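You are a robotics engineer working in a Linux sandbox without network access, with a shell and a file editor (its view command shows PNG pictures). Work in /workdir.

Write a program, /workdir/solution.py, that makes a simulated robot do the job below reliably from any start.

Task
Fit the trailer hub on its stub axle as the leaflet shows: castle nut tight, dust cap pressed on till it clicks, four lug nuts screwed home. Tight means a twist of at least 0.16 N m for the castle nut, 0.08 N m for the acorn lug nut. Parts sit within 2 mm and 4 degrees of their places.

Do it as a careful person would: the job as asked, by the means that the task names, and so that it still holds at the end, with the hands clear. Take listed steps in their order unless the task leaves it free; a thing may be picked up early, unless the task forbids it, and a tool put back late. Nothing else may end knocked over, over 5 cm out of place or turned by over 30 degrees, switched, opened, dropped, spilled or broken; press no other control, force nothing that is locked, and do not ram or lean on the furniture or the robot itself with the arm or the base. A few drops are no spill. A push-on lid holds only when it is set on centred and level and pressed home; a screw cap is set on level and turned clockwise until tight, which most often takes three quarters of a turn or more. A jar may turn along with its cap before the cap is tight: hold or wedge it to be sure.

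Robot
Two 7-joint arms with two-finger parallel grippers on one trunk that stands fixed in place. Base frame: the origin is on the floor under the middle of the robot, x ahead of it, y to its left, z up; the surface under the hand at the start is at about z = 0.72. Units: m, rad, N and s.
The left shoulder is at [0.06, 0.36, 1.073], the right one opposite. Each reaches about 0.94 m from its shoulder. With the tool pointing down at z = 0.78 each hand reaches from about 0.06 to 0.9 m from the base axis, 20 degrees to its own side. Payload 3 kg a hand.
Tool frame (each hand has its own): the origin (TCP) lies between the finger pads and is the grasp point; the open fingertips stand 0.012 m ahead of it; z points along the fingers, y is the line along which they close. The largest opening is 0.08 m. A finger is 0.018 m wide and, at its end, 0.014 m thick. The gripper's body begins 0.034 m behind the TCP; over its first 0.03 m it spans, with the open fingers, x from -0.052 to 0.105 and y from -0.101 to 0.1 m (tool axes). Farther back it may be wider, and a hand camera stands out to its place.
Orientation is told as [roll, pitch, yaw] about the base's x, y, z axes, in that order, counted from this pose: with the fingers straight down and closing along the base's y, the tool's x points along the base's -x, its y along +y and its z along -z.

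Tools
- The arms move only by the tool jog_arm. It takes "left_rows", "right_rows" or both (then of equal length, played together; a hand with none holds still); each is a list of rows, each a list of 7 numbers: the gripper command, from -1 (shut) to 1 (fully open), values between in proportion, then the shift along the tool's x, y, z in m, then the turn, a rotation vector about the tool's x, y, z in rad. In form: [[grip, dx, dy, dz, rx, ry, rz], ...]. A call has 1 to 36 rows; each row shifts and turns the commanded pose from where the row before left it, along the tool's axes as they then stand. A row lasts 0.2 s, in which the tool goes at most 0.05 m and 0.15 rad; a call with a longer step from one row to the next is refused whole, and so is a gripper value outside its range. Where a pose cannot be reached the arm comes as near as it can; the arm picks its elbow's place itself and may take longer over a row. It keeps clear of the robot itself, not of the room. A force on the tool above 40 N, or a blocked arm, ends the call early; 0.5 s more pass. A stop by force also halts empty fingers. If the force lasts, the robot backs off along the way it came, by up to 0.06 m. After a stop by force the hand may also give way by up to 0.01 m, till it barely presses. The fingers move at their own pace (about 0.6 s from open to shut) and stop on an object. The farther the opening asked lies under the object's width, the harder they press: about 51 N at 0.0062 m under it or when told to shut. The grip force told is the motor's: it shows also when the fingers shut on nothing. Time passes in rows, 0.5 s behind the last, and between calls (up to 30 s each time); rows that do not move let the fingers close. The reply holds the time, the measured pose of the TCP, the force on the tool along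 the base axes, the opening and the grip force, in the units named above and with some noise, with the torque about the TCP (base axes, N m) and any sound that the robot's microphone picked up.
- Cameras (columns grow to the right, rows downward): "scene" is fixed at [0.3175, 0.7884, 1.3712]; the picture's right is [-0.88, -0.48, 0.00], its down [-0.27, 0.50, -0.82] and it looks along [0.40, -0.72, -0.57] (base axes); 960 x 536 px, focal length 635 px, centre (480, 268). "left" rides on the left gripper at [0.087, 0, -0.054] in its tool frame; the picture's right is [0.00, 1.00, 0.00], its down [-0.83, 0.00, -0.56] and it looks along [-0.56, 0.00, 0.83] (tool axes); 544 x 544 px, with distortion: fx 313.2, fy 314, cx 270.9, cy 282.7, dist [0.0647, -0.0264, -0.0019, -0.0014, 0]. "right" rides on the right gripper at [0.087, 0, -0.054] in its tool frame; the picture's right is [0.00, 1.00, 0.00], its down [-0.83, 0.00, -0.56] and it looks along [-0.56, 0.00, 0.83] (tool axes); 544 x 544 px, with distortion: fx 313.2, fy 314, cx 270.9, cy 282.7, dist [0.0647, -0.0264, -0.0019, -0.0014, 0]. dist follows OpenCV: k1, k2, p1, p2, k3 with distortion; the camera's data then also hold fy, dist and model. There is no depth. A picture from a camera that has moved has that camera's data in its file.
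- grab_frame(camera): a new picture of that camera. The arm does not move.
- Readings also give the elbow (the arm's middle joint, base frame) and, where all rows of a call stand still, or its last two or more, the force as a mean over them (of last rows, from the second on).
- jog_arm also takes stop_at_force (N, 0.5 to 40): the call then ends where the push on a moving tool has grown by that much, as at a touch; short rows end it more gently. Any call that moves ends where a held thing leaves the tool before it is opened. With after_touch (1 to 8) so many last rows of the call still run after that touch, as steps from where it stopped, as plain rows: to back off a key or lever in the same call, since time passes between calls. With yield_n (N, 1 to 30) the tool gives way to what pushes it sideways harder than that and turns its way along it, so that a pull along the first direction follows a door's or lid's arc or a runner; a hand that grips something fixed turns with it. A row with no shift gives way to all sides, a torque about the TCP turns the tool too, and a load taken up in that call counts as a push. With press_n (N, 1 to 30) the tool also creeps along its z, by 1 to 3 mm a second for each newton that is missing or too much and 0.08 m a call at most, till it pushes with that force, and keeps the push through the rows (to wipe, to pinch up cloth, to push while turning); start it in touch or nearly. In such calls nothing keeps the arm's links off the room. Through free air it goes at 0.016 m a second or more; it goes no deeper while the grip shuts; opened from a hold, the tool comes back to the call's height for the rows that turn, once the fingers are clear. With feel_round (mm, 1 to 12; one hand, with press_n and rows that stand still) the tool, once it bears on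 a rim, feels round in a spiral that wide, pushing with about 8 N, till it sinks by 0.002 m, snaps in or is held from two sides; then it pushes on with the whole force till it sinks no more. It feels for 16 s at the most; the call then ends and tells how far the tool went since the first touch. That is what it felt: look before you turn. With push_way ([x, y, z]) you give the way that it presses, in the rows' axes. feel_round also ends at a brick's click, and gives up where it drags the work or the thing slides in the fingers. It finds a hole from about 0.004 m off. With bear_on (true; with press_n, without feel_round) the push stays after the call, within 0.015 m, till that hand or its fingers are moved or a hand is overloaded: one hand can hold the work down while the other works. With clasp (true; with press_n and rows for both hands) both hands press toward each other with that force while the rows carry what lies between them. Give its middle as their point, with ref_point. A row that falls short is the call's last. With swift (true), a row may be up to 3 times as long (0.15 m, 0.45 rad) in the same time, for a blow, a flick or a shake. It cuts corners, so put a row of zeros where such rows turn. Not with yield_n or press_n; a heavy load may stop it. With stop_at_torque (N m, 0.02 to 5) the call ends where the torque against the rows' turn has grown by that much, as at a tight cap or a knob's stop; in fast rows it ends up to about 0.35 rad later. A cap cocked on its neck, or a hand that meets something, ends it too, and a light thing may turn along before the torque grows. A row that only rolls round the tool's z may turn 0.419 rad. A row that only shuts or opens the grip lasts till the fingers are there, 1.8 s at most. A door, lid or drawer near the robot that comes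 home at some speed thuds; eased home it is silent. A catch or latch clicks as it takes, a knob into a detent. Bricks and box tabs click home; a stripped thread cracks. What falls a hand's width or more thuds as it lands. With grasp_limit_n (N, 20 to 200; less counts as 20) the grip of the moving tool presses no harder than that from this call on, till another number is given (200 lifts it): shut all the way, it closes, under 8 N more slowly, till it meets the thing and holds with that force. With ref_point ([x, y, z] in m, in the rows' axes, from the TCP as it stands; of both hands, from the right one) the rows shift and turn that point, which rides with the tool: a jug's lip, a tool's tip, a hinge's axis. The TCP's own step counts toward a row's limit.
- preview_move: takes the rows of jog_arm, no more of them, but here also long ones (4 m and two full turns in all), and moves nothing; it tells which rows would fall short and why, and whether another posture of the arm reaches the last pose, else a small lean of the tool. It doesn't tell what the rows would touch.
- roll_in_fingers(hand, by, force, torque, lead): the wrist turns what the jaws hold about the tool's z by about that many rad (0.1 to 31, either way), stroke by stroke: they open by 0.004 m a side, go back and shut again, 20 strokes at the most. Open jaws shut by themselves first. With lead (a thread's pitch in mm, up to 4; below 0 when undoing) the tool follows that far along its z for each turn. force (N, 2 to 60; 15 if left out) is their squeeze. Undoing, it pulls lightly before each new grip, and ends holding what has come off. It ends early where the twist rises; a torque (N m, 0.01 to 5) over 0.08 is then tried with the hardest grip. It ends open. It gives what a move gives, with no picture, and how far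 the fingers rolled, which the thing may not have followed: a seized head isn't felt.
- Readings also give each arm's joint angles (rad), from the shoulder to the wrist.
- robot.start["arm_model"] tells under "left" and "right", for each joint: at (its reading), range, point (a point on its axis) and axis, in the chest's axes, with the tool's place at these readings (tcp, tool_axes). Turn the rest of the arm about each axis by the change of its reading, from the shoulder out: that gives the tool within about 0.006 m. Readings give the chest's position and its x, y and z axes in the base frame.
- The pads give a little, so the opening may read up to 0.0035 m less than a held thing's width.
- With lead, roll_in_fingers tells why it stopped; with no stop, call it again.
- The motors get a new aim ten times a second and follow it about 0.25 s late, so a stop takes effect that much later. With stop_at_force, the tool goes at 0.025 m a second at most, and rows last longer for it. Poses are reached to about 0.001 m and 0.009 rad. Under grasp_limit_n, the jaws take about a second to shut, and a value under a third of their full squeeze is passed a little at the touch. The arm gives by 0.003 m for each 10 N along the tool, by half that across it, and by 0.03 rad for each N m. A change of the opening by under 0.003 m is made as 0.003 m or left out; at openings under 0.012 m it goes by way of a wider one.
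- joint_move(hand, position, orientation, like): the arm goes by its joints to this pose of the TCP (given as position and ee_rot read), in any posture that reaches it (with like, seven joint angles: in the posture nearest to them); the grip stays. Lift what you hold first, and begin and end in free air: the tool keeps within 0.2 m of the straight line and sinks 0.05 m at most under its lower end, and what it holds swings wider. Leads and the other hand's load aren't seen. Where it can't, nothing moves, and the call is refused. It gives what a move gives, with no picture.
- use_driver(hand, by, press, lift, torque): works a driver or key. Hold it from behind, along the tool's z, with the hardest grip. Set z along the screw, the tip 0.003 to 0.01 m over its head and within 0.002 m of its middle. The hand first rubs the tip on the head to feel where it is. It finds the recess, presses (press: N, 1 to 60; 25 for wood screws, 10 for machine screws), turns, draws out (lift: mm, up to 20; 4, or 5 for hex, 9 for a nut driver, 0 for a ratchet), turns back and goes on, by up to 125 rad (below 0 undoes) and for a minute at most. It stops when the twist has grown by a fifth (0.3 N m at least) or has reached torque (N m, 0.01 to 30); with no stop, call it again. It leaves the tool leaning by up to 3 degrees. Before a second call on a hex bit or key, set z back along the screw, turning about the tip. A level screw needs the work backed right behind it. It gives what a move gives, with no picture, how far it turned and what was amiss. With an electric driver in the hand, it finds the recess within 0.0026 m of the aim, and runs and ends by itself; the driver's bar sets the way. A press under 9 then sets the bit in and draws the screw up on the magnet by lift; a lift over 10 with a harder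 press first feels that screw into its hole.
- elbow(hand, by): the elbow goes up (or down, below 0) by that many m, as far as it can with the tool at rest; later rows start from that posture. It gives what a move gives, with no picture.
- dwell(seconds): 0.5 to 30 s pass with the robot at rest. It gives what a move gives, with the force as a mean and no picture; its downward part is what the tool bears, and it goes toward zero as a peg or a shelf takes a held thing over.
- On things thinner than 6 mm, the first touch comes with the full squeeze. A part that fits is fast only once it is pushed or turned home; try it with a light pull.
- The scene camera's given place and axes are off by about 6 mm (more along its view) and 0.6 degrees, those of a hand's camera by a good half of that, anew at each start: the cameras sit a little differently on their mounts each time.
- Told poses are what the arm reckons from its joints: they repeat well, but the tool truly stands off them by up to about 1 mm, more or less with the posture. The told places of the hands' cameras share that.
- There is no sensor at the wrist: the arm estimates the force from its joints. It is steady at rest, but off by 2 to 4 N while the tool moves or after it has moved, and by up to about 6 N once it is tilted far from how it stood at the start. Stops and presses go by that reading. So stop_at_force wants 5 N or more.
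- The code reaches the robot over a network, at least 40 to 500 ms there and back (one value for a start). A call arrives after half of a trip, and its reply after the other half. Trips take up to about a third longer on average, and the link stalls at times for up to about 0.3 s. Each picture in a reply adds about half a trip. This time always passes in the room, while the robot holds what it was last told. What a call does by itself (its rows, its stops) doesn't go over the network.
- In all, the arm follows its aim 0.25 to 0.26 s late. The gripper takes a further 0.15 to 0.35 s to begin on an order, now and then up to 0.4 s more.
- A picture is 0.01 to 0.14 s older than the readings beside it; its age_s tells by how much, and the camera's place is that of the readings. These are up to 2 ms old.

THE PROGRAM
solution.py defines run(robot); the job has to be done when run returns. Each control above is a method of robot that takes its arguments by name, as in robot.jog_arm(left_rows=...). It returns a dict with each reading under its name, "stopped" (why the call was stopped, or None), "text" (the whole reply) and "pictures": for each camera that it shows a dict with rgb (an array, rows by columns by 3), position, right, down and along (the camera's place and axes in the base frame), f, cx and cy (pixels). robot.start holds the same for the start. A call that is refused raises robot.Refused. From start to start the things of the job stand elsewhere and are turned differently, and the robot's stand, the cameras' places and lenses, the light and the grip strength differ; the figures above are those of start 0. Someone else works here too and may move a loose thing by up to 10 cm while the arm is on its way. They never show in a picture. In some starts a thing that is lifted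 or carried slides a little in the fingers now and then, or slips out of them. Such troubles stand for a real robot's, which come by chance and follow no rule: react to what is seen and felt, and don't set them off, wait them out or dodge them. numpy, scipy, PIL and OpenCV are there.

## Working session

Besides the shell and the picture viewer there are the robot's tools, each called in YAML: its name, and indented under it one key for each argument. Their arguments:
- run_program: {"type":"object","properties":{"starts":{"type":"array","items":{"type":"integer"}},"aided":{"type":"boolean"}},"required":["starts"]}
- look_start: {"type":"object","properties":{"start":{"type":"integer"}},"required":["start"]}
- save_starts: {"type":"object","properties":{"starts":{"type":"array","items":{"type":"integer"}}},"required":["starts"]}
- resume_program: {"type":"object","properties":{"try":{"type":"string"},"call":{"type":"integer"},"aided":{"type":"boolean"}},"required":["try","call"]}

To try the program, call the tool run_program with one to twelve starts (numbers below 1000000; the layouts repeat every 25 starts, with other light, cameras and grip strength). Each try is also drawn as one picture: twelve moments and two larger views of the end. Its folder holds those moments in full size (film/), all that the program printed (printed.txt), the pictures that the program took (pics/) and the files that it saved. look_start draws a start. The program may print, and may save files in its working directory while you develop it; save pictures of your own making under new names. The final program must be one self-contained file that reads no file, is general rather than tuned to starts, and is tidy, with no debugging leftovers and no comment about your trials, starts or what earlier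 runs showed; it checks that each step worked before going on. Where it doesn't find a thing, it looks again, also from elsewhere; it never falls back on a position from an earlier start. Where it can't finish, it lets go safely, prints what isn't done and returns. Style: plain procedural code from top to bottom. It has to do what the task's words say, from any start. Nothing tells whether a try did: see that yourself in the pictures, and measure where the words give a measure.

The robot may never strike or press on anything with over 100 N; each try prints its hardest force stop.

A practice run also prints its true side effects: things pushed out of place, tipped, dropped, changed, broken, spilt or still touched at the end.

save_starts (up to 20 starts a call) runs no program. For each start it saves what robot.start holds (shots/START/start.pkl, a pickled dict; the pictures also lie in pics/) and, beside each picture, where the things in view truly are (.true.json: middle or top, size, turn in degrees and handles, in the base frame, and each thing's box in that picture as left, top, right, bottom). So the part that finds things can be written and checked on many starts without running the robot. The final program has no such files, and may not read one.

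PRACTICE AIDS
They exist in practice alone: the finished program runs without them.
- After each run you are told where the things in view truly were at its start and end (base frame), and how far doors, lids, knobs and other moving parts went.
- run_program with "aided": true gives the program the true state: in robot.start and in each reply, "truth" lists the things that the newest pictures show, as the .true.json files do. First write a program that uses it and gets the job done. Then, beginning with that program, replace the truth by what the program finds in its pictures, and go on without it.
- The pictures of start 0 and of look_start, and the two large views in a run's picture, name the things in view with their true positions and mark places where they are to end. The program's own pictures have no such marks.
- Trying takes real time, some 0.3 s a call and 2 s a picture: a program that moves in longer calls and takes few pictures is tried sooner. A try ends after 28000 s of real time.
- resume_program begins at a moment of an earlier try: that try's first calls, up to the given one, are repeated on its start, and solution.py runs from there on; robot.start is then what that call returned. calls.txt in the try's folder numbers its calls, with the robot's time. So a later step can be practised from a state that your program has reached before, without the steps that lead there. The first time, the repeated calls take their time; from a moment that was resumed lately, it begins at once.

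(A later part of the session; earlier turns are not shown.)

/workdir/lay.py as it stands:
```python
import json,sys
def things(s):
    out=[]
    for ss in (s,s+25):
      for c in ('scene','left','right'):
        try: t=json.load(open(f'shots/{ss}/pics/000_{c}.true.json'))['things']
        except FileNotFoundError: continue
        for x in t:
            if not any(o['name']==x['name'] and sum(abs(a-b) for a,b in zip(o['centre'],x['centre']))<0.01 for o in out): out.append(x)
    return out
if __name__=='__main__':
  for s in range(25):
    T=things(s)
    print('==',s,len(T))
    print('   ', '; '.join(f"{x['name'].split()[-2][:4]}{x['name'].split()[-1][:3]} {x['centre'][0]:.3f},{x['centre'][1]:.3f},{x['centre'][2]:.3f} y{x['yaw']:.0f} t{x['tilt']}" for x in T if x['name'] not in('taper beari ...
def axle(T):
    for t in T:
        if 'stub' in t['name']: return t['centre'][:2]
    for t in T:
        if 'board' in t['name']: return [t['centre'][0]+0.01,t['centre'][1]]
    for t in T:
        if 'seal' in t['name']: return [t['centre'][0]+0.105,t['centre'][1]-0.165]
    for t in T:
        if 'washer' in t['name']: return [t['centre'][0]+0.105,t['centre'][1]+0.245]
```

```bash
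cd /workdir && cat src/g_find.py src/h_things.py src/i_grasp.py
```

```text
# ---------------------------------------------------------------- recognising the parts

def spun(axes, span, step):
    return [turn(UP * angle * DEG) @ axes for angle in range(0, span, step)]


UPRIGHT, UPSIDE_DOWN, ON_ITS_SIDE = np.eye(3), turn([np.pi, 0, 0]), turn([np.pi / 2, 0, 0])
RESTS = {"seal": [UPRIGHT], "washer": [UPRIGHT], "hub": spun(UPRIGHT, 90, 10),
         "inner bearing": [UPRIGHT, UPSIDE_DOWN], "outer bearing": [UPRIGHT, UPSIDE_DOWN],
         "dust cap": [UPRIGHT, UPSIDE_DOWN],
         "castle nut": spun(UPRIGHT, 60, 20) + spun(UPSIDE_DOWN, 60, 20),
         "lug nut": spun(ON_ITS_SIDE, 180, 15) + spun(UPRIGHT, 60, 30)}


def ground(points):
    """Height of the table, board, rail or plate under the points."""
    height = np.full(points.shape[:-1], FIXTURE[0, 5])
    for middle_x, middle_y, half_x, half_y, _, top in FIXTURE[1:4]:
        height[(np.abs(points[..., 0] - middle_x) < half_x) & (np.abs(points[..., 1] - middle_y) < half_y)] = top
    return height


def resting(shape, places, axes):
    """The places at those heights at which the shape, turned so, touches the ground."""
    points = placed(shape.shell, places, axes)
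    return places + UP * (ground(points) - points[..., 2]).max(-1)[..., None]


def showing(views, place, count=4):
    """The nearest views that show a place."""
    pixels = [np.int32(project(view, place)) for view in views]
    views = [view for view, (column, row) in zip(views, pixels)
             if 20 < column < view.open.shape[1] - 20 and 20 < row < view.open.shape[0] - 20 and view.open[row, column]]
    return sorted(views, key=lambda view: np.linalg.norm(view.place - place))[:count]


def ranked(shape, views, choices):
    """For each choice of places and axes its best pose with a rough score; best first."""
    found = []
    for places, axes in choices:
        if len(places):
            edges, whole = support(shape, (places.mean(0), axes), views, 2, places, axes, 130)
            scores = edges / np.sqrt(whole + 300)
            found.append((scores.max(), (places[scores.argmax()], axes)))
    return sorted(found, key=lambda guess: -guess[0])


def guesses(kind, views, middle, reach):
    """Rough poses of a part that lies, stands or leans within reach of a place."""
    shape = SHAPES[kind]
    ticks = np.arange(-reach, reach + MM, 3 * MM)
    places = middle + np.stack(np.meshgrid(ticks, ticks, [0]), -1).reshape(-1, 3)
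    around = (shape.radius + reach) * np.array([heading(angle * DEG) for angle in range(0, 360, 90)])
    downhill = unit(around[ground(middle + around) < ground(middle - around)])
    choices = []
    for rest in RESTS[kind]:
        level = resting(shape, places, rest)
        choices.append((level, rest))
        for axes in (turn(np.cross(UP, way) * angle * DEG) @ rest for way in downhill for angle in (18, 36)):
            leaning = resting(shape, places, axes)
            choices.append((leaning[leaning[:, 2] < level[:, 2] + MM], axes))
    return ranked(shape, views, choices)


def bore_darkness(pose, views):
    """Positive where the open end of a lug nut shows as dark as it should, negative where it shows bright."""
    mouth = placed(block((-3.5, 3.5), (-3.5, 3.5), (-14, -14), 2), *pose)
    total = 0.0
    for view in showing(views, mouth.mean(0)):
        facing = unit(pose[0] - view.place) @ pose[1][:, 2] - 0.15
        light = cv2.remap(view.light, np.float32(project(view, mouth))[None], None, cv2.INTER_LINEAR)
        total += max(facing, 0) * max(0.45 - light.mean(), -0.45)
    return total


def best_fit(kind, views, poses):
    """Refine rough poses and keep the best. A lug nut is tried both ways round."""
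    fits = [refine(SHAPES[kind], pose, views, 1.5 * MM, 6 * DEG) for pose in poses]
    if kind == "lug nut":
        place, axes = max(fits, key=lambda fit: fit.score).pose
        fits.append(refine(SHAPES[kind], (place - 2 * MM * axes[:, 2], axes @ UPSIDE_DOWN), views, MM, 4 * DEG))
        return max(fits, key=lambda fit: fit.score + 500 * bore_darkness(fit.pose, views))
    return max(fits, key=lambda fit: fit.score * (1 + 0.1 * fit.pose[1][2, 2]))


def is_plain(views, place):
    """Whether the views show nothing but bare wood, table or straight edges within 4 cm of a place."""
    for view in views:
        column, row = np.int32(project(view, place))
        half = int(40 * MM * view.picture["f"] / np.linalg.norm(view.place - place))
        window = np.s_[max(row - half, 0):row + half, max(column - half, 0):column + half]
        strong = view.direction[window][view.strength[window] * view.open[window] > 0.6]
        if len(strong) - abs(np.exp(2j * strong).sum()) > half:
            return False
    return True


def scan(kind, views, tiles, count):
    """The best fits of a kind of part on the tiles, which are 6 cm wide."""
    found = []
    for tile in tiles:
        near = showing(views, tile)
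        if not is_plain(near, tile):
            found.append(guesses(kind, near, tile, 30 * MM)[:2])
    found.sort(key=lambda pair: -pair[0][0])
    fits = [best_fit(kind, showing(views, pair[0][1][0]), [pose for _, pose in pair]) for pair in found[:count]]
    return sorted(fits, key=lambda fit: -fit.score)


def fit_upright(kind, views, place, heights):
    """The best fit of a part that stands upright over a place, at one of the heights."""
    spins = {"hub": spun(UPRIGHT, 90, 5), "castle nut": spun(UPRIGHT, 60, 10), "lug nut": spun(UPRIGHT, 60, 10)}
    places = place * [1, 1, 0] + heights[:, None] * UP
    choices = [(group, axes) for group in np.array_split(places, len(places) // 8 + 1)
               for axes in spins.get(kind, [UPRIGHT])]
    fits = [refine(SHAPES[kind], pose, views, np.array([0.5, 0.5, 1.5]) * MM, np.array([1.5, 1.5, 4]) * DEG)
            for _, pose in ranked(SHAPES[kind], views, choices)[:4]]
    return max(fits, key=lambda fit: fit.score)


# ---------------------------------------------------------------- keeping track of the parts

TILES = np.array([[x, y, 0] for x in range(-210, 160, 60) for y in range(-450, 460, 60)]) * MM
LOOKOUTS = np.array([[-130, -330, 0], [50, -300, 0], [-130, -110, 0], [-130, 110, 0], [-130, 330, 0], [50, 300, 0]]) * MM
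STUD_CIRCLE = 50.8 * MM


def make_thing(kind, pose):
    """A part in a pose, with upright solids that enclose it."""
    place, axes = pose
    hull = placed(SHAPES[kind].hull, place, axes)
    solids = [[*place[:2], 0, 0, np.linalg.norm((hull - place)[:, :2], axis=1).max(), hull[:, 2].max()]]
    if kind == "hub" and axes[2, 2] > 0.99:
        pieces = [(0, 0, 30.5, 38), (0, 0, 42, -5.5)] + [(out, angle, radius, top) for angle in range(45, 360, 90)
                                                         for out, radius, top in ((42, 24, -5.5), (50.8, 6, 12))]
        solids = [[*(place + axes @ heading(angle * DEG) * out * MM)[:2], 0, 0, radius * MM, place[2] + top * MM]
                  for out, angle, radius, top in pieces]
    return SimpleNamespace(kind=kind, pose=pose, solids=np.array(solids), looked=None)


def on_peg(kind):
    return np.append(PEGS[kind], 8) * MM + SHAPES[kind].foot * UP, UPRIGHT


def settled(kind, pose):
    """A fitted pose, made exact where the part lies flat on the ground or sits on its peg."""
    place, axes = pose
    if kind in ("seal", "washer") and axes[2, 2] < 0:
        axes = axes @ UPSIDE_DOWN
    faces = [axes[:, 2], -axes[:, 2]] + [axes @ heading(angle * DEG) for angle in range(30, 360, 60) if "nut" in kind]
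    face = max(faces, key=lambda normal: normal[2])
    if face[2] < np.cos(6 * DEG):
        return place, axes
    axes = turn(np.cross(face, UP)) @ axes
    heights = [resting(SHAPES[kind], place, axes)[2]] + ([on_peg(kind)[0][2]] if kind in PEGS else [])
    height = min(heights, key=lambda height: abs(height - place[2]))
    return (np.append(place[:2], height) if abs(height - place[2]) < 2.5 * MM else place), axes


def lacking(job, kind):
    return job.todo.count(kind) - sum(thing.kind == kind for thing in job.loose)


def recognise(job, views, tiles):
    """Add to the loose things those parts that show in the views and aren't accounted for yet."""
    def note(kind, fit):
        job.loose.append(make_thing(kind, settled(kind, fit.pose)))
        for view in views:
            hide(view, placed(1.1 * SHAPES[kind].hull, *fit.pose))

    for view in views:
        hide(view, block((-11, 11), (-11, 11), (20, 126), 200))
        for thing in job.loose + job.fitted:
            hide(view, placed(1.1 * SHAPES[thing.kind].hull, *thing.pose))
    for kind in (kind for kind in PEGS if lacking(job, kind)):
        fit = refine(SHAPES[kind], on_peg(kind), showing(views, on_peg(kind)[0]), MM, 2 * DEG)
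        if fit.share > 0.3:
            note(kind, fit)
    for kind in sorted(SHAPES, key=lambda kind: -SHAPES[kind].radius):
        for fit in scan(kind, views, tiles, 4 + 2 * lacking(job, kind)) if lacking(job, kind) else []:
            taken = [thing.pose[0] for thing in job.loose] + [place for other, place in job.empty if other == kind]
            if (lacking(job, kind) and fit.share > PARTS[kind].share - 0.03 and fit.score > 15
                    and all(np.linalg.norm(fit.pose[0] - place) > 15 * MM for place in taken)):
                note(kind, fit)


def nearer_arm(job, place):
    return min(job.left, job.right, key=lambda arm: np.linalg.norm(place - arm.shoulder) - 0.06 * (arm is job.left))


def search(job, near=None, views=()):
    """Look for the parts that are lacking, round a place or all over the bench."""
    views = list(views)
    targets = LOOKOUTS if near is None else [near * [1, 1, 0]]
    for target in targets:
        target = target + np.append(job.chance.uniform(-20 * MM, 20 * MM, 2), 0)
        views += look_at(job, nearer_arm(job, target), target, 0.26, 2 if near is None else 4)
    recognise(job, views, TILES if near is None else TILES[np.linalg.norm(TILES - targets[0], axis=1) < 0.19])
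    job.unknown = ANY_PART if lacking(job, "hub") else ANY_PART[:0]


def inspect(job, arm, thing):
    """Look at a thing from close by. Gives it with its exact pose, or None where it isn't there."""
    kind, place = thing.kind, thing.pose[0]
    views = look_at(job, arm, place, 0.125 + 1.2 * SHAPES[kind].radius, 3, subject=thing)
    job.loose = [other for other in job.loose if other is not thing]
    fit = best_fit(kind, views, [thing.pose] + [pose for _, pose in guesses(kind, views, place, 12 * MM)[:5]])
    if fit.share < PARTS[kind].share or fit.score < 60:
        job.empty.append((kind, place))
        return None
    thing = make_thing(kind, settled(kind, fit.pose))
    thing.looked = arm
    job.loose.append(thing)
    return thing


# ---------------------------------------------------------------- picking up and setting down

HOVER = 40 * MM


def lying_frame(thing):
    """Axes of a thing of which z points up, as nearly as its shape allows; x runs along a lying lug nut."""
    along = thing.pose[1][:, 2]
    if thing.kind == "lug nut" and abs(along[2]) < 0.8:
        across = unit(np.cross(UP, along))
        return np.array([along, across, np.cross(along, across)]).T
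    return thing.pose[1] if along[2] > 0 else thing.pose[1] @ UPSIDE_DOWN


def upright_pitch(along):
    """The tool's pitch at which a part stands upright, from the part's axis in the tool's frame."""
    return np.arctan2(-along[..., 0], -along[..., 2])


def fit_for_mounting(kind, along):
    middle = 38 * DEG if kind == "lug nut" else 0
    return (np.abs(upright_pitch(along) - middle) < 14 * DEG) & (np.abs(along[..., 1]) < np.sin(8 * DEG))


def way_out(axes):
    """The steepest direction in which open fingers leave what lies between them."""
    return unit(UP - axes[..., 2:, 1] * axes[..., 1])


def grasps(job, arm, thing, mounting, count=6):
    """The best ways to take a thing, either as it has to be mounted or just to carry it."""
    kind, part, frame = thing.kind, PARTS[thing.kind], lying_frame(thing)
    yaws, pitches, heights, aside, spare = (grid.ravel() for grid in np.meshgrid(
        np.arange(0, 360, 15) * DEG, np.array([-52, -45, -37, -30, -20, -10, 0, 15, 25]) * DEG,
        np.arange(part.low, part.high + 0.1 * MM, 1.5 * MM), np.array([0] if mounting else [0, -3, 3, -6, 6]) * MM,
        np.array([16, 9, 5]) * MM))
    askew = wrapped(yaws, part.step * DEG)
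    axes = frame @ attitude(yaws, pitches)
    out = way_out(axes)
    places = thing.pose[0] + heights[:, None] * out + aside[:, None] * np.cross(out, axes[..., 1])
    usable = (np.abs(askew) < 31 * DEG) & (np.abs(np.sum((places - thing.pose[0]) * axes[..., 0], 1)) < part.aside)
    if mounting:
        usable &= (np.abs(askew) < DEG) & fit_for_mounting(kind, thing.pose[1][:, 2] @ axes)
    cost = np.full(len(places), np.inf)
    cost[usable] = strain(arm, places[usable], axes[usable])
    cost += (50 * (heights - part.low) + 70 * np.abs(aside) + 35 * (16 * MM - spare) + 4 * askew ** 2
             + 0.4 * (1 + axes[:, 2, 2]) + np.abs(axes[:, 2, 1]) + job.chance.uniform(0, 0.02 + 0.15 * job.setbacks, len(cost))
             + 0.05 * np.abs(lean_and_yaw(arm, places, axes)[1] - yaw_middle(arm, places)))
    solids = solids_of(job, thing)
    gaps = np.array([clearance(thing.pose[0][None] * [1, 1, 0], [solid]) for solid in solids])
    shell = placed(SHAPES[kind].hull, *thing.pose)
    found = []
    order = np.argsort(cost)[:np.isfinite(cost).sum()]
    for some in np.array_split(order, len(order) // 150 + 1):
        if not len(some) or len(found) >= count and cost[some[0]] > found[count - 1].cost:
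            break
        local = (shell - places[some, None]) @ axes[some]
        opening = np.minimum(2 * np.abs(local[..., 1]).max(1) + spare[some], FULL_OPENING)
        opening = np.full(len(some), 76 * MM) if kind == "hub" else opening
        fingers = placed(finger_points(opening), places[some], axes[some])
        close = solids[gaps < 80 * MM]
        shut = clearance(placed(finger_points(part.width), places[some], axes[some]), FIXTURE[:4])
        room = np.minimum(*(clearance(fingers + rise * out[some, None], close) for rise in (3 * MM, 15 * MM)))
        free = (np.minimum(shut, clearance(fingers, close)) > 0.3 * MM) & (room > 1.2 * MM) & (local[..., 2].min(1) > -31 * MM)
        for best, width, gap in zip(some[free], opening[free], room[free]):
            hand = clearance(placed(HAND_POINTS, places[best], axes[best]), solids[gaps < 0.25])
            if hand > 3 * MM:
                tight = max(0, 1 - gap / (4 * MM)) + 0.5 * max(0, 1 - hand / (10 * MM))
                gripped = (frame @ attitude(yaws[best] - askew[best], pitches[best])).T @ thing.pose[1]
                found.append(SimpleNamespace(cost=cost[best] + tight, pose=(places[best], axes[best]), opening=width,
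                                             pitch=pitches[best], gripped=gripped))
        found.sort(key=lambda grasp: grasp.cost)
    return found[:count]


def in_hand(arm, pose):
    return (pose[0] - arm.place) @ arm.axes, arm.axes.T @ pose[1]


def holding_at(held, place, yaw, pitch):
    """Tool poses that bring the middle of the held part to a place."""
    axes = attitude(yaw, pitch)
    return place - axes @ held.pose[0], axes


def see_held(arm):
    """Check in a picture that the part is in the hand, and note where it has slid in the fingers."""
    held, view = arm.held, snap(arm)
    place, axes = arm.place + arm.axes @ held.pose[0], arm.axes @ held.pose[1]
    starts = [(place + arm.axes @ [x * MM, 0, z * MM], turn(arm.axes[:, 1] * swing * DEG) @ axes)
              for x, z, swing in ((0, 0, 0), (0, 5, 0), (5, 0, 0), (-5, 0, 0), (0, 0, 20), (0, 0, -20))]
    fits = [refine(SHAPES[held.kind], pose, [view], np.array([2, 0.3, 2]) * MM, np.array([1.5, 6, 2]) * DEG, frame=arm.axes)
            for pose in starts]
    fit = max(fits, key=lambda fit: fit.score * (1.15 if fit is fits[0] else 1))
    if fit.share < 0.8 * PARTS[held.kind].share:
        return False
    if np.linalg.norm(fit.pose[0] - place) > 2 * MM or fit.pose[1][:, 2] @ axes[:, 2] < np.cos(4 * DEG):
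        offset, axes = in_hand(arm, fit.pose)
        held.pose = (offset * [1, 0, 1], axes)
    return True


def still_holds(arm):
    """Whether the part is still in the hand. The soft seal can't be felt, so it has to be seen."""
    if arm.held.kind == "seal":
        return see_held(arm)
    return 0.75 * PARTS[arm.held.kind].width < arm.width < PARTS[arm.held.kind].width + 10 * MM


def carry_through(arm, poses):
    """Follow the poses with a part in the hand. False when it is lost or the arm is held up."""
    for _ in range(3):
        if follow(arm, poses):
            return arm.held.kind == "seal" or still_holds(arm)
        if "left the tool" not in (arm.stopped or "") or not still_holds(arm):
            return False
        nearest = np.argmin([np.linalg.norm(place - arm.place) + 0.1 * np.linalg.norm(axes - arm.axes) for place, axes in poses])
        poses = route(arm, arm.aim, poses[nearest]) + poses[nearest + 1:]
    return False


def let_go(arm, rise=HOVER):
    """Open the fingers a little and draw them away from the part."""
    width = max(arm.width, PARTS[arm.held.kind].width) if arm.held else arm.width
    arm.held = None
    set_fingers(arm, min(width + 9 * MM, FULL_OPENING))
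    shift(arm, rise * way_out(arm.aim[1]), step=15 * MM)


def pick_up(job, arm, thing, options):
    """Take a thing by the first grasp that the arm can reach. True when it hangs in the hand."""
    kind, part = thing.kind, PARTS[thing.kind]
    for grasp in options:
        (place, axes), arm.opening = grasp.pose, grasp.opening
        hover = (place + HOVER * way_out(axes), axes)
        way = plan_way(arm, solids_of(job), hover)
        if way and can_follow(arm, way + route(arm, hover, (place, axes), 10 * MM)):
            break
    else:
        return False
    if not follow(arm, way):
        return False
    fit = refine(SHAPES[kind], thing.pose, [snap(arm)], 0.7 * MM, 2 * DEG, (1, 1, 1, 0, 0, 0))
    if fit.share < 0.6 * part.share or np.linalg.norm(fit.pose[0] - thing.pose[0]) > 3 * MM:
        return False
    move(arm, place - (1.5 * MM * UP if kind == "washer" else 0), step=10 * MM, stop_at_force=7)
    if np.linalg.norm(arm.place - place) > 3 * MM:
        move(arm, hover[0], step=15 * MM)
        return False
    set_fingers(arm, 45.5 * MM if kind == "seal" else 0, grasp_limit_n=part.force)
    arm.held = SimpleNamespace(kind=kind, pose=(in_hand(arm, thing.pose)[0] * [1, 0, 1], grasp.gripped),
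                               up=lying_frame(thing)[:, 2] @ thing.pose[1])
    if kind != "seal" and not still_holds(arm):
        let_go(arm)
        return False
    job.loose = [other for other in job.loose if other is not thing]
    return carry_through(arm, route(arm, arm.aim, hover, 8 * MM))


def set_down(job, arm):
    """Put the held part on a free spot of the board where the left hand can take it as it has to be mounted."""
    held, shape, solids = arm.held, SHAPES[arm.held.kind], solids_of(job)
    pitch = np.clip(upright_pitch(held.pose[1] @ held.up), -52 * DEG, 25 * DEG)
    x, y, yaws = (grid.ravel() for grid in np.meshgrid(np.arange(-155, 130, 20) * MM, np.arange(-330, 340, 20) * MM,
                                                       np.arange(0, 360, 20) * DEG))
    spots = np.stack([x, y, np.full(len(x), 11.5 * MM if held.kind == "lug nut" else shape.foot)], -1)
    places, axes = holding_at(held, spots, yaws, pitch)
    room = clearance(spots[:, None] * [1, 1, 0], solids[2:]) - shape.radius
    cost = (strain(arm, places, axes) + 2 * np.linalg.norm(places - arm.place, axis=1) + 2 * np.maximum(0, 1 - room / 0.035)
            + 0.1 * np.abs(lean_and_yaw(arm, places, axes)[1] - lean_and_yaw(arm, *arm.aim)[1]))
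    if held.kind == "lug nut":
        domes = axes @ held.pose[1][:, 2]
        again = attitude(np.arctan2(domes[:, 1], domes[:, 0]), -45 * DEG)
    else:
        again = attitude(yaw_middle(job.left, spots))
    cost += 2 * strain(job.left, spots, again)
    cost[(room < 10 * MM) | (x - 0.8 * shape.radius < -180 * MM) | (np.abs(y) + shape.radius > 360 * MM)] = np.inf
    for best in np.argsort(cost)[:min(np.isfinite(cost).sum(), 150)]:
        goal, thing = (places[best], axes[best]), make_thing(held.kind, (spots[best], axes[best] @ held.pose[1]))
        if clearance(placed(HAND_POINTS, *goal), solids) < 3 * MM or not grasps(job, job.left, thing, True, 1):
            continue
        hover = (goal[0] + 25 * MM * UP, goal[1])
        way = plan_way(arm, solids, hover)
        if way and can_follow(arm, way + route(arm, hover, goal, 10 * MM)):
            if not carry_through(arm, way):
                return False
            shift(arm, -32 * MM * UP, step=10 * MM, stop_at_force=6)
            job.loose.append(make_thing(held.kind, (arm.place + arm.axes @ held.pose[0], thing.pose[1])))
            let_go(arm)
            return True
    return False


def recover(job, arm):
    """After a carry that went wrong: put down what is still held, or look for it where it fell."""
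    if arm.held and still_holds(arm) and set_down(job, arm):
        return
    if arm.held and still_holds(arm):
        move(arm, arm.aim[0] * [1, 1, 0], step=10 * MM, stop_at_force=6)
    if arm.held:
        place = arm.place
        let_go(arm)
        job.empty = []
        search(job, place)


def fetch(job, kind):
    """Get a part into the left hand, held as it has to be mounted. Parts that lie awkwardly are moved first."""
    for _ in range(16):
        for _ in range(3):
            if not any(thing.kind == kind for thing in job.loose):
                search(job)
        plans = [(options[0].cost + penalty, thing, arm, mounting, options)
                 for thing in job.loose if thing.kind == kind
                 for arm, mounting, penalty in ((job.left, True, 0), (job.left, False, 1.2), (job.right, False, 1.2))
                 for options in [grasps(job, arm, thing, mounting)] if options]
        if plans:
            _, thing, arm, mounting, options = min(plans, key=lambda plan: plan[0])
        else:
            thing = next((thing for thing in job.loose if thing.kind == kind and not thing.looked), None)
            if thing is None:
                return False
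            arm = nearer_arm(job, thing.pose[0])
        if thing.looked is not arm:
            if not inspect(job, arm, thing):
                search(job, thing.pose[0])
            continue
        park(job, job.right if arm is job.left else job.left)
        if pick_up(job, arm, thing, options):
            if mounting:
                return True
            if set_down(job, arm):
                continue
        thing.looked = None
        job.setbacks += 1
        recover(job, arm)
    return False
```

```bash
cd /workdir && cat src/j_mount.py src/k_lugs.py src/l_run.py dev.py mk.sh
```

```text
# ---------------------------------------------------------------- fitting the parts on the axle

AXLE_TOP = 126 * MM
TAPS = np.array([[0, 0, 0]] + [radius * heading(angle * DEG) for radius, first in ((1.1, 0), (2.2, 30))
                               for angle in range(first, 360, 60)]) * MM


def held_height(arm):
    return (arm.place + arm.axes @ arm.held.pose[0])[2]


def bring_over(job, arm, place, yaw):
    """Carry the held part, upright, to a place, and allow for any slide in the fingers on the way."""
    for _ in range(3):
        goal = holding_at(arm.held, place, yaw, upright_pitch(arm.held.pose[1][:, 2]))
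        near = np.linalg.norm(goal[0] - arm.aim[0]) < 20 * MM
        way = route(arm, arm.aim, goal, 10 * MM) if near else plan_way(arm, solids_of(job), goal, 8 * MM)
        before = arm.held.pose
        if not (way and carry_through(arm, way) and see_held(arm)):
            return False
        if not fit_for_mounting(arm.held.kind, arm.held.pose[1][:, 2]):
            return False
        if arm.held.pose is before:
            return True
    return True


def lower_onto(arm, rim, bottom, taps):
    """Lower the held part till its middle is at the bottom height. Where it lands on the rim, try beside."""
    start, axes = arm.aim
    depth = held_height(arm) - bottom
    for offset in taps:
        move(arm, start + offset, axes)
        move(arm, start + offset - depth * UP, step=10 * MM, stop_at_force=6)
        if held_height(arm) < rim - 3 * MM:
            return True
        move(arm, np.append(arm.aim[0][:2], start[2]), axes, step=10 * MM)
        if not still_holds(arm):
            break
    return False


def lowest_height(job, arm):
    """How low the held part's middle can be brought over the axle before the hand meets something."""
    heights = np.arange(PARTS[arm.held.kind].seat - 2 * MM, held_height(arm), 0.5 * MM)
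    places = arm.aim[0] + (heights[:, None] - held_height(arm)) * UP
    body = np.concatenate([HAND_POINTS, finger_points(arm.width)])
    return heights[np.argmax(clearance(placed(body, places, arm.aim[1]), solids_of(job)) > 1.5 * MM)]


def thread_on_spindle(job, arm):
    """Lower a ring or the hub over the spindle as far as the hand goes, and let it slide down to its seat."""
    rim = AXLE_TOP + SHAPES[arm.held.kind].foot
    if not bring_over(job, arm, (rim + 10 * MM) * UP, 0.0):
        return False
    if not lower_onto(arm, rim, lowest_height(job, arm), TAPS):
        return False
    let_go(arm, 0.17 - arm.place[2])
    return True


def screw_on_castle_nut(job, arm):
    """Set the castle nut on its thread and turn it clockwise, stroke by stroke, till it is tight twice running."""
    rim = AXLE_TOP + SHAPES["castle nut"].foot
    first, last, height = 60 * DEG, -180 * DEG, 129.5 * MM
    if not (bring_over(job, arm, (rim + 10 * MM) * UP, first) and lower_onto(arm, rim, rim - 8 * MM, TAPS)):
        return False
    arm.held, yaw, stops = None, first, 0
    for _ in range(18):
        set_fingers(arm, 40 * MM)
        move(arm, height * UP, attitude(yaw), angle=0.4)
        set_fingers(arm, 0, grasp_limit_n=40)
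        if not 27 * MM < arm.width < 36 * MM:
            break
        end = max(last, yaw - 240 * DEG) if stops == 0 else yaw - 60 * DEG
        finished = move(arm, (height - 1.5 * MM * (yaw - end) / (2 * np.pi)) * UP, attitude(end), angle=0.12, stop_at_torque=0.45)
        turned = yaw - lean_and_yaw(arm, arm.place, arm.axes)[1]
        stops = 0 if finished else 1 if turned > 20 * DEG else stops + 1
        if stops == 2:
            break
        yaw = first - (turned + first - yaw + 5 * DEG) % (60 * DEG) + 5 * DEG
    let_go(arm)
    return stops == 2


def press_on_cap(job, arm):
    """Set the cap on the hub and press it down with the shut fingertips till it clicks."""
    seat = PARTS["dust cap"].seat
    if not bring_over(job, arm, (seat + 40 * MM) * UP, 0.0):
        return False
    if not lower_onto(arm, seat + 10 * MM, seat - 2 * MM, TAPS):
        return False
    heard = arm.text
    let_go(arm)
    set_fingers(arm, 0, grasp_limit_n=20)
    home = seat + SHAPES["dust cap"].foot + FINGERTIP
    for force in (25, 32, 38):
        move(arm, (home + 10 * MM) * UP, attitude(0.0), step=10 * MM)
        move(arm, (home - 15 * MM) * UP, step=2 * MM, stop_at_force=force)
        heard += arm.text
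        if "snap" in heard or "click" in heard:
            break
    move(arm, (home + HOVER) * UP, step=15 * MM)
    return "snap" in heard or "click" in heard


def height_on_axle(job, kind):
    """Look at the axle. Gives the fit of the part if it is there, else None."""
    seat, views = PARTS[kind].seat, []
    for _ in range(2):
        views += look_at(job, job.left, seat * UP, 0.14 + SHAPES[kind].radius, 2, views, job.fitted[-1] if job.fitted else None)
        fit = fit_upright(kind, views, np.zeros(3), np.arange(seat - 6 * MM, seat + 12 * MM, 2 * MM))
        if fit.share > 0.7 * PARTS[kind].share:
            return fit
    return None


def fit_on_axle(job, kind):
    """Fetch a part, fit it and see that it sits at its height."""
    mount = {"castle nut": screw_on_castle_nut, "dust cap": press_on_cap}.get(kind, thread_on_spindle)
    for _ in range(5):
        if not fetch(job, kind):
            return False
        if not mount(job, job.left):
            job.setbacks += 1
            recover(job, job.left)
            if not lacking(job, kind):
                continue
        job.fitted.append(make_thing(kind, (PARTS[kind].seat * UP, UPRIGHT)))
        fit = height_on_axle(job, kind)
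        if fit is not None:
            return abs(fit.pose[0][2] - PARTS[kind].seat) < 2.5 * MM
        job.fitted.pop()
    return False


# ---------------------------------------------------------------- the lug nuts

# Each nut is screwed on at the same angle round the axle, where the left hand has room; the hub is turned to it.
WORK_ANGLE = 135 * DEG
STUD_TOP = 81.5 * MM
LUG_PITCH = 1.27 * MM


def at_stud(angle, height, swing):
    """The tool's pose with a nut between its fingertips, leaning away from the hub and swung round the stud."""
    axes = attitude(angle - np.pi + swing, 30 * DEG)
    return STUD_CIRCLE * heading(angle) + height * UP - 5 * MM * axes[:, 2], axes


def swung(angle, height, start, end, step):
    return [at_stud(angle, height, swing) for swing in np.linspace(start, end, int(abs(end - start) / step) + 2)[1:]]


def reach_stud(job, arm, pose, opening):
    """Bring the open fingers round a stud or its nut, from above."""
    arm.opening = opening
    if not travel(arm, solids_of(job), (pose[0] - HOVER * pose[1][:, 2], pose[1]), margin=4 * MM):
        return False
    move(arm, pose[0], step=10 * MM, stop_at_force=7)
    if np.linalg.norm(arm.place - pose[0]) < 3 * MM:
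        arm.aim = pose if not arm.stopped else arm.aim
        return True
    leave_stud(arm, opening)
    return False


def leave_stud(arm, opening=34 * MM):
    arm.held = None
    set_fingers(arm, opening)
    shift(arm, -HOVER * arm.aim[1][:, 2], step=10 * MM)


def look_at_stud(job):
    """The angle of the stud that is nearest to the work angle, and the height of a nut on it, if there is one."""
    hub = next(thing for thing in job.fitted if thing.kind == "hub")
    views = look_at(job, job.left, STUD_CIRCLE * heading(WORK_ANGLE) + 70 * MM * UP, 0.16, 3, subject=hub)
    fit = fit_upright("hub", views, np.zeros(3), np.array([PARTS["hub"].seat]))
    if fit.share < 0.12:
        return None, None
    studs = placed(STUD_CIRCLE * np.array([heading(angle * DEG) for angle in range(45, 360, 90)]), *fit.pose)
    stud = studs[np.argmax(studs @ heading(WORK_ANGLE))]
    angle = np.arctan2(stud[1], stud[0]) % (2 * np.pi)
    hub.solids = make_thing("hub", (hub.pose[0], turn(UP * (angle - 45 * DEG)))).solids
    hub.solids[3::2, 4:] = 12 * MM, 100 * MM
    nut = fit_upright("lug nut", views, stud, np.arange(76, 97, 2) * MM)
    return angle, nut.pose[0][2] if nut.share > 0.12 else None


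def turn_hub(job, arm, angle, has_nut):
    """Take the stud that stands at an angle between the fingers and lead it round to the work angle."""
    height, width = 78 * MM, 26 * MM if has_nut else 15 * MM
    swing = np.clip(WORK_ANGLE - angle, -30 * DEG, 30 * DEG)
    if not reach_stud(job, arm, at_stud(angle, height, swing), width + 12 * MM):
        return
    set_fingers(arm, width)
    shares = np.linspace(0, 1, int(abs(WORK_ANGLE - angle) / (5 * DEG)) + 2)[1:]
    follow(arm, [at_stud(angle + share * (WORK_ANGLE - angle), height, swing * (1 - share)) for share in shares])
    set_fingers(arm, 0, grasp_limit_n=20)
    leave_stud(arm)


def set_nut_on_stud(job, arm, angle):
    """Lower the held nut onto the stud and give it a first turn."""
    stud, rim, yaw = STUD_CIRCLE * heading(angle), STUD_TOP + SHAPES["lug nut"].foot, angle - np.pi
    if not bring_over(job, arm, stud + (rim + 10 * MM) * UP, yaw):
        return False
    if not lower_onto(arm, rim - 2 * MM, rim - 14 * MM, TAPS @ turn(UP * yaw).T):
        return False
    middle, pitch = arm.aim[0] + arm.aim[1] @ arm.held.pose[0], upright_pitch(arm.held.pose[1][:, 2])
    follow(arm, [holding_at(arm.held, middle, yaw - swing * DEG, pitch) for swing in (7.5, 15, 22.5, 30)])
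    leave_stud(arm)
    return True


def run_down_nut(arm, angle, height, count):
    """Give the nut quick strokes of a sixth of a turn each."""
    for first in range(0, count, 3):
        level = height - first * LUG_PITCH / 6
        turning, back = (swung(angle, level, way * 30 * DEG, -way * 30 * DEG, 16 * DEG) for way in (1, -1))
        poses = back[-1:] + turning + turning[-1:] + back
        openings = [18 * MM] * (len(turning) + 1) + [29 * MM] * (len(back) + 1)
        repeats = min(3, count - first)
        if not follow(arm, poses * repeats, openings * repeats, swift=True, grasp_limit_n=200):
            return False
    return True


def tighten_nut(arm, angle, height):
    """Turn the nut on, stroke by stroke, till the twist rises twice running."""
    swing, stops = 30 * DEG, 0
    for _ in range(22):
        set_fingers(arm, 0, grasp_limit_n=40)
        finished = follow(arm, swung(angle, height, swing, min(-30 * DEG, swing - 20 * DEG), 5 * DEG), stop_at_torque=0.35)
        reached = wrapped(lean_and_yaw(arm, arm.place, arm.axes)[1] - angle + np.pi)
        stops = 0 if finished else 1 if swing - reached > 15 * DEG else stops + 1
        if stops == 2:
            return True
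        set_fingers(arm, 29 * MM)
        swing = reached + 60 * DEG if reached < -20 * DEG else reached
        follow(arm, swung(angle, height, reached, swing, 7 * DEG))
    return False


def screw_home(job, arm, angle, height):
    """Screw down the nut that stands at a height on the stud."""
    seat = PARTS["lug nut"].seat
    if not reach_stud(job, arm, at_stud(angle, height, 30 * DEG), 34 * MM):
        return False
    count = int((height - seat - 1.2 * MM) / LUG_PITCH * 6)
    tight = run_down_nut(arm, angle, height, count) and tighten_nut(arm, angle, seat + 2 * MM)
    leave_stud(arm)
    return tight


def fit_lug_nuts(job):
    """Screw a nut home on each stud in turn, and leave the hub as the leaflet shows it."""
    arm, tight, started = job.left, False, False
    for _ in range(40):
        angle, height = look_at_stud(job)
        if angle is None:
            return False
        home = height is not None and height < PARTS["lug nut"].seat + 2 * MM
        if started and tight and home:
            job.todo.remove("lug nut")
            started = False
        if abs(angle - WORK_ANGLE) > (8 if job.todo else 2.5) * DEG:
            turn_hub(job, arm, angle, height is not None)
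        elif not job.todo:
            return True
        elif height is None:
            if not fetch(job, "lug nut"):
                return False
            started, tight = set_nut_on_stud(job, arm, angle), False
            if not started:
                job.setbacks += 1
                recover(job, arm)
        elif home and not started:
            turn_hub(job, arm, angle + 90 * DEG, False)
        else:
            started, tight = True, screw_home(job, arm, angle, height)
    return False


# ---------------------------------------------------------------- the job

def get_to_know_the_bench(job, robot):
    """Find the axle, calibrate both hands' cameras on its plate and find the parts."""
    origin = find_plate([straightened(robot.start["pictures"][name]) for name in ("left", "right")])
    if origin is None:
        return False
    views = []
    for arm in (job.right, job.left):
        set_origin(job.left, origin)
        if arm is job.right:
            set_origin(arm, origin)
        taken = calibrate(job, arm)
        if not taken:
            return False
        origin, views = arm.origin, views + taken
    search(job, views=views)
    return True


def do_steps(job):
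    while job.todo[0] != "lug nut":
        job.setbacks = 0
        if not fit_on_axle(job, job.todo[0]):
            return False
        job.todo.pop(0)
    return fit_lug_nuts(job)


def make_job(robot):
    return SimpleNamespace(left=make_arm(robot, "left"), right=make_arm(robot, "right"), loose=[], fitted=[], empty=[],
                           unknown=ANY_PART, todo=list(PARTS) + ["lug nut"] * 3, setbacks=0,
                           chance=np.random.default_rng(0))


def run(robot):
    job = make_job(robot)
    done = get_to_know_the_bench(job, robot) and do_steps(job)
    for arm in (job.left, job.right):
        park(job, arm)
    print("The hub is fitted." if done else "Not done: " + ", ".join(job.todo))
# appended to experiments only
import time as _time, pickle as _pickle, os as _os
np.set_printoptions(precision=4,suppress=True,linewidth=220)
DEV=SimpleNamespace(calls=0,truth=[],clock=0,t0=_time.time(),log=None,pics=0)
class Spy:
    def __init__(s,robot):
        s.r=robot; s.start=robot.start; s.Refused=robot.Refused; DEV.log=open('log.txt','w',buffering=1); s.note(robot.start)
    def note(s,q):
        t=q.get('truth')
        if t: DEV.truth=t['things'] if isinstance(t,dict) else t
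    def __getattr__(s,n):
        def f(**k):
            q=getattr(s.r,n)(**k); DEV.calls+=1; s.note(q)
            h='right' if 'right_rows' in k or k.get('hand')=='right' else 'left'
            if 'clock' in q and h+'_position' in q:
                DEV.clock=q['clock']; DEV.last=q
                ex=[l for l in q['text'].split('\n') if not l.startswith(('stops so far','left_','right_','clock','chest','left joints allow','right joints allow','stopped'))]
                DEV.log.write(f"{DEV.calls} {q['clock']} {n} {h[0]} n={len(k.get(h+'_rows',[]))} { {a:b for a,b in k.items() if 'rows' not in a and a!='hand'} or ''} p{q[h+'_position']} r{q[h+'_ee_rot']} F{q[h+'_force']} T{q[h+'_ft_torque']} w{q[h+'_width']} g{q[h+'_grip_force']} q{q[h+'_joint angles']} {q['stopped'] or ''} {ex or ''}\n")
            else: DEV.log.write(f"{DEV.calls} {n} {k.get('camera','')} {q['text'][:300] if n=='preview_move' else ''}\n")
            return q
        return f
def dlog(*a): DEV.log.write('# '+' '.join(str(x) for x in a)+'\n')
def dprint(*a): print(DEV.calls,int(DEV.clock),*a); dlog(*a)
def true(name,near):
    L=[t for t in DEV.truth if name in t['name']]
    return min(L,key=lambda t:np.linalg.norm(np.array(t['centre'])-near)) if L else None
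def tstr(name,near):
    t=true(name,near); return f"{name} {t['centre']} y{t['yaw']} t{t['tilt']}" if t else name+' -'
#!/bin/bash
# mk.sh EXPERIMENT : solution.py = src + dev + experiment
cd /workdir; cat src/*.py > full.py; cat full.py dev.py $1 > solution.py; python -c "import ast;ast.parse(open('solution.py').read())"; wc -l full.py
```

```bash
cd /workdir; cat t16.py; cat ds.py; ls exp runs
```

```text
from ds import *
import lay,time,sys
def fake_arm(name,o):
    a=SimpleNamespace(name=name,shoulder=SHOULDER[name]-o,origin=o,held=None,opening=0.08,width=0.08); a.place=PARKING[name]-o; a.axes=attitude(0.); a.aim=(a.place,a.axes); return a
def pose_of(t,c):
    k=kind(t); y=t['yaw']*DEG; R=turn([0,0,y]); sh=SHAPES[k]
    if k=='lug nut': R=R@ON_ITS_SIDE; tilt=abs(t['tilt']-90)
    else: tilt=t['tilt'] if t['tilt']<90 else 0
    if tilt>3:
        opts=[turn(np.cross(UP,heading(a*DEG))*tilt*DEG)@R for a in range(0,360,45)]
        R=min(opts,key=lambda R:resting(sh,c,R)[2])
    return c,R
def make(s):
    T=lay.things(s); o=np.array([*lay.axle(T),0.732])
    job=SimpleNamespace(left=fake_arm('left',o),right=fake_arm('right',o),loose=[],fitted=[],unknown=ANY_PART[:0],setbacks=0,chance=np.random.default_rng(0))
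    for k in PEGS: job.loose.append(make_thing(k,on_peg(k)))
    for t in T:
        if any(k in t['name'] for k in('board','stub','leaflet','bearing','seal','washer')): continue
        job.loose.append(make_thing(kind(t),settled(kind(t),pose_of(t,np.array(t['centre'])-o))))
    return job
if __name__=='__main__':
  for s in range(25)[int(sys.argv[1])::2]:
    job=make(s); out=[]; t0=time.time(); early={id(th):min([g.cost for a in (job.left,job.right) for g in grasps(job,a,th,False,1)]+[99]) for th in job.loose}; keep=list(job.loose)
    for k in PARTS:
        for th in [t for t in job.loose if t.kind==k]:
            G=[grasps(job,a,th,m) for a,m in((job.left,True),(job.left,False),(job.right,False))]
            C=[g[0].cost+p if g else 99 for g,p in zip(G,(0,1.2,1.2))]; i=np.argmin(C)
            out.append(k[:1]+':'+('MLR'[i]+'%.1f'%(C[i]-1.2*(i>0)) if C[i]<99 else 'NONE')+('(%.0f,%.0f,%.0f|%.1f)'%(*th.pose[0][:2]*1000,np.degrees(np.arctan2(*th.pose[1][1::-1,2])),early[id(th)]) if C[i]>2.7 else ''))
            job.loose=[t for t in job.loose if t is not th]
        if k!='lug nut': job.fitted.append(make_thing(k,(PARTS[k].seat*UP,UPRIGHT)))
    print(s,*out,'%.0fs'%(time.time()-t0),flush=True)
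import pickle,glob,cv2,numpy as np
import full
from full import *
np.set_printoptions(precision=2,suppress=True,linewidth=200)
RECAL=pickle.load(open('recal.pkl','rb'))
def edges(v): add_edges(v,*v.tool)
def runs(pat='014_*'): return sorted(glob.glob('runs/'+pat),key=lambda r:int(r.split('start')[1]))
def dataset(run):
    D=pickle.load(open(run+'/data.pkl','rb')); survey=[]; close={}
    for d in D['data']:
        pic=straightened(dict(d['pic'],rgb=cv2.imdecode(d['jpg'],1))); v=make_view(pic,*RECAL[run,d['hand']]); v.tool=d['tool']; v.hand=d['hand']; v.truth=d['truth']
        if d['tag']=='survey': survey.append(v)
        else: close.setdefault(id(d['t']),(d['t'],np.array(d['t']['centre'])-D['At'],[]))[2].append(v)
    return D['At'],survey,list(close.values())
def crop(v,c,rr,size=300,gamma=0.8):
    uv=project(v,c); px=rr*313/np.linalg.norm(v.place-c); k=size/(2*px)
    M=np.array([[k,0,size/2-k*uv[0]],[0,k,size/2-k*uv[1]]]); im=cv2.warpAffine(v.rgb,M,(size,size),flags=cv2.INTER_CUBIC)
    return (255*(im/255.)**gamma).astype(np.uint8)[...,::-1].copy(),M
def kind(t):
    n=t['name']
    if 'bearing' in n: return 'outer bearing' if t['tilt']>90 else 'inner bearing'
    return [k for k in SHAPES if k.split()[0] in n][0]
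def guess(t,c):
    k=kind(t); y=t['yaw']*DEG; R=turn([0,0,y])
    if k=='lug nut': R=R@turn([t['tilt']*DEG,0,0])
    elif k in('castle nut','dust cap') and t['tilt']>3:
        d=np.array([-1.,0,0]) if -0.18-c[0]>-0.365-c[1] else np.array([0,-1.,0]); R=turn(np.cross(UP,d)*t['tilt']*DEG)@R
    return c,R
def draw(v,shape,pose,rr=None,size=300,col=(0,255,0)):
    im,M=crop(v,pose[0],rr or shape.radius*1.15,size)
    if not hasattr(v,'fields'): edges(v)
    for u in project(v,placed(outline(shape,pose,v,1000)[0],*pose)):
        q=M@[u[0],u[1],1]; cv2.circle(im,(int(round(q[0])),int(round(q[1]))),1,col,-1)
    return im
exp:
e1.py
e2.py
e3.py
e4.py

runs:
003_start0
004_start0
005_start30
006_start30
007_start30
008_start30
009_start30
010_start30
011_start0
011_start2
012_start0
012_start25
012_start50
013_start50
014_start1
014_start10
014_start13
014_start15
014_start18
014_start19
014_start2
014_start21
014_start22
014_start3
014_start4
014_start8
015_start1
015_start2
015_start4
```

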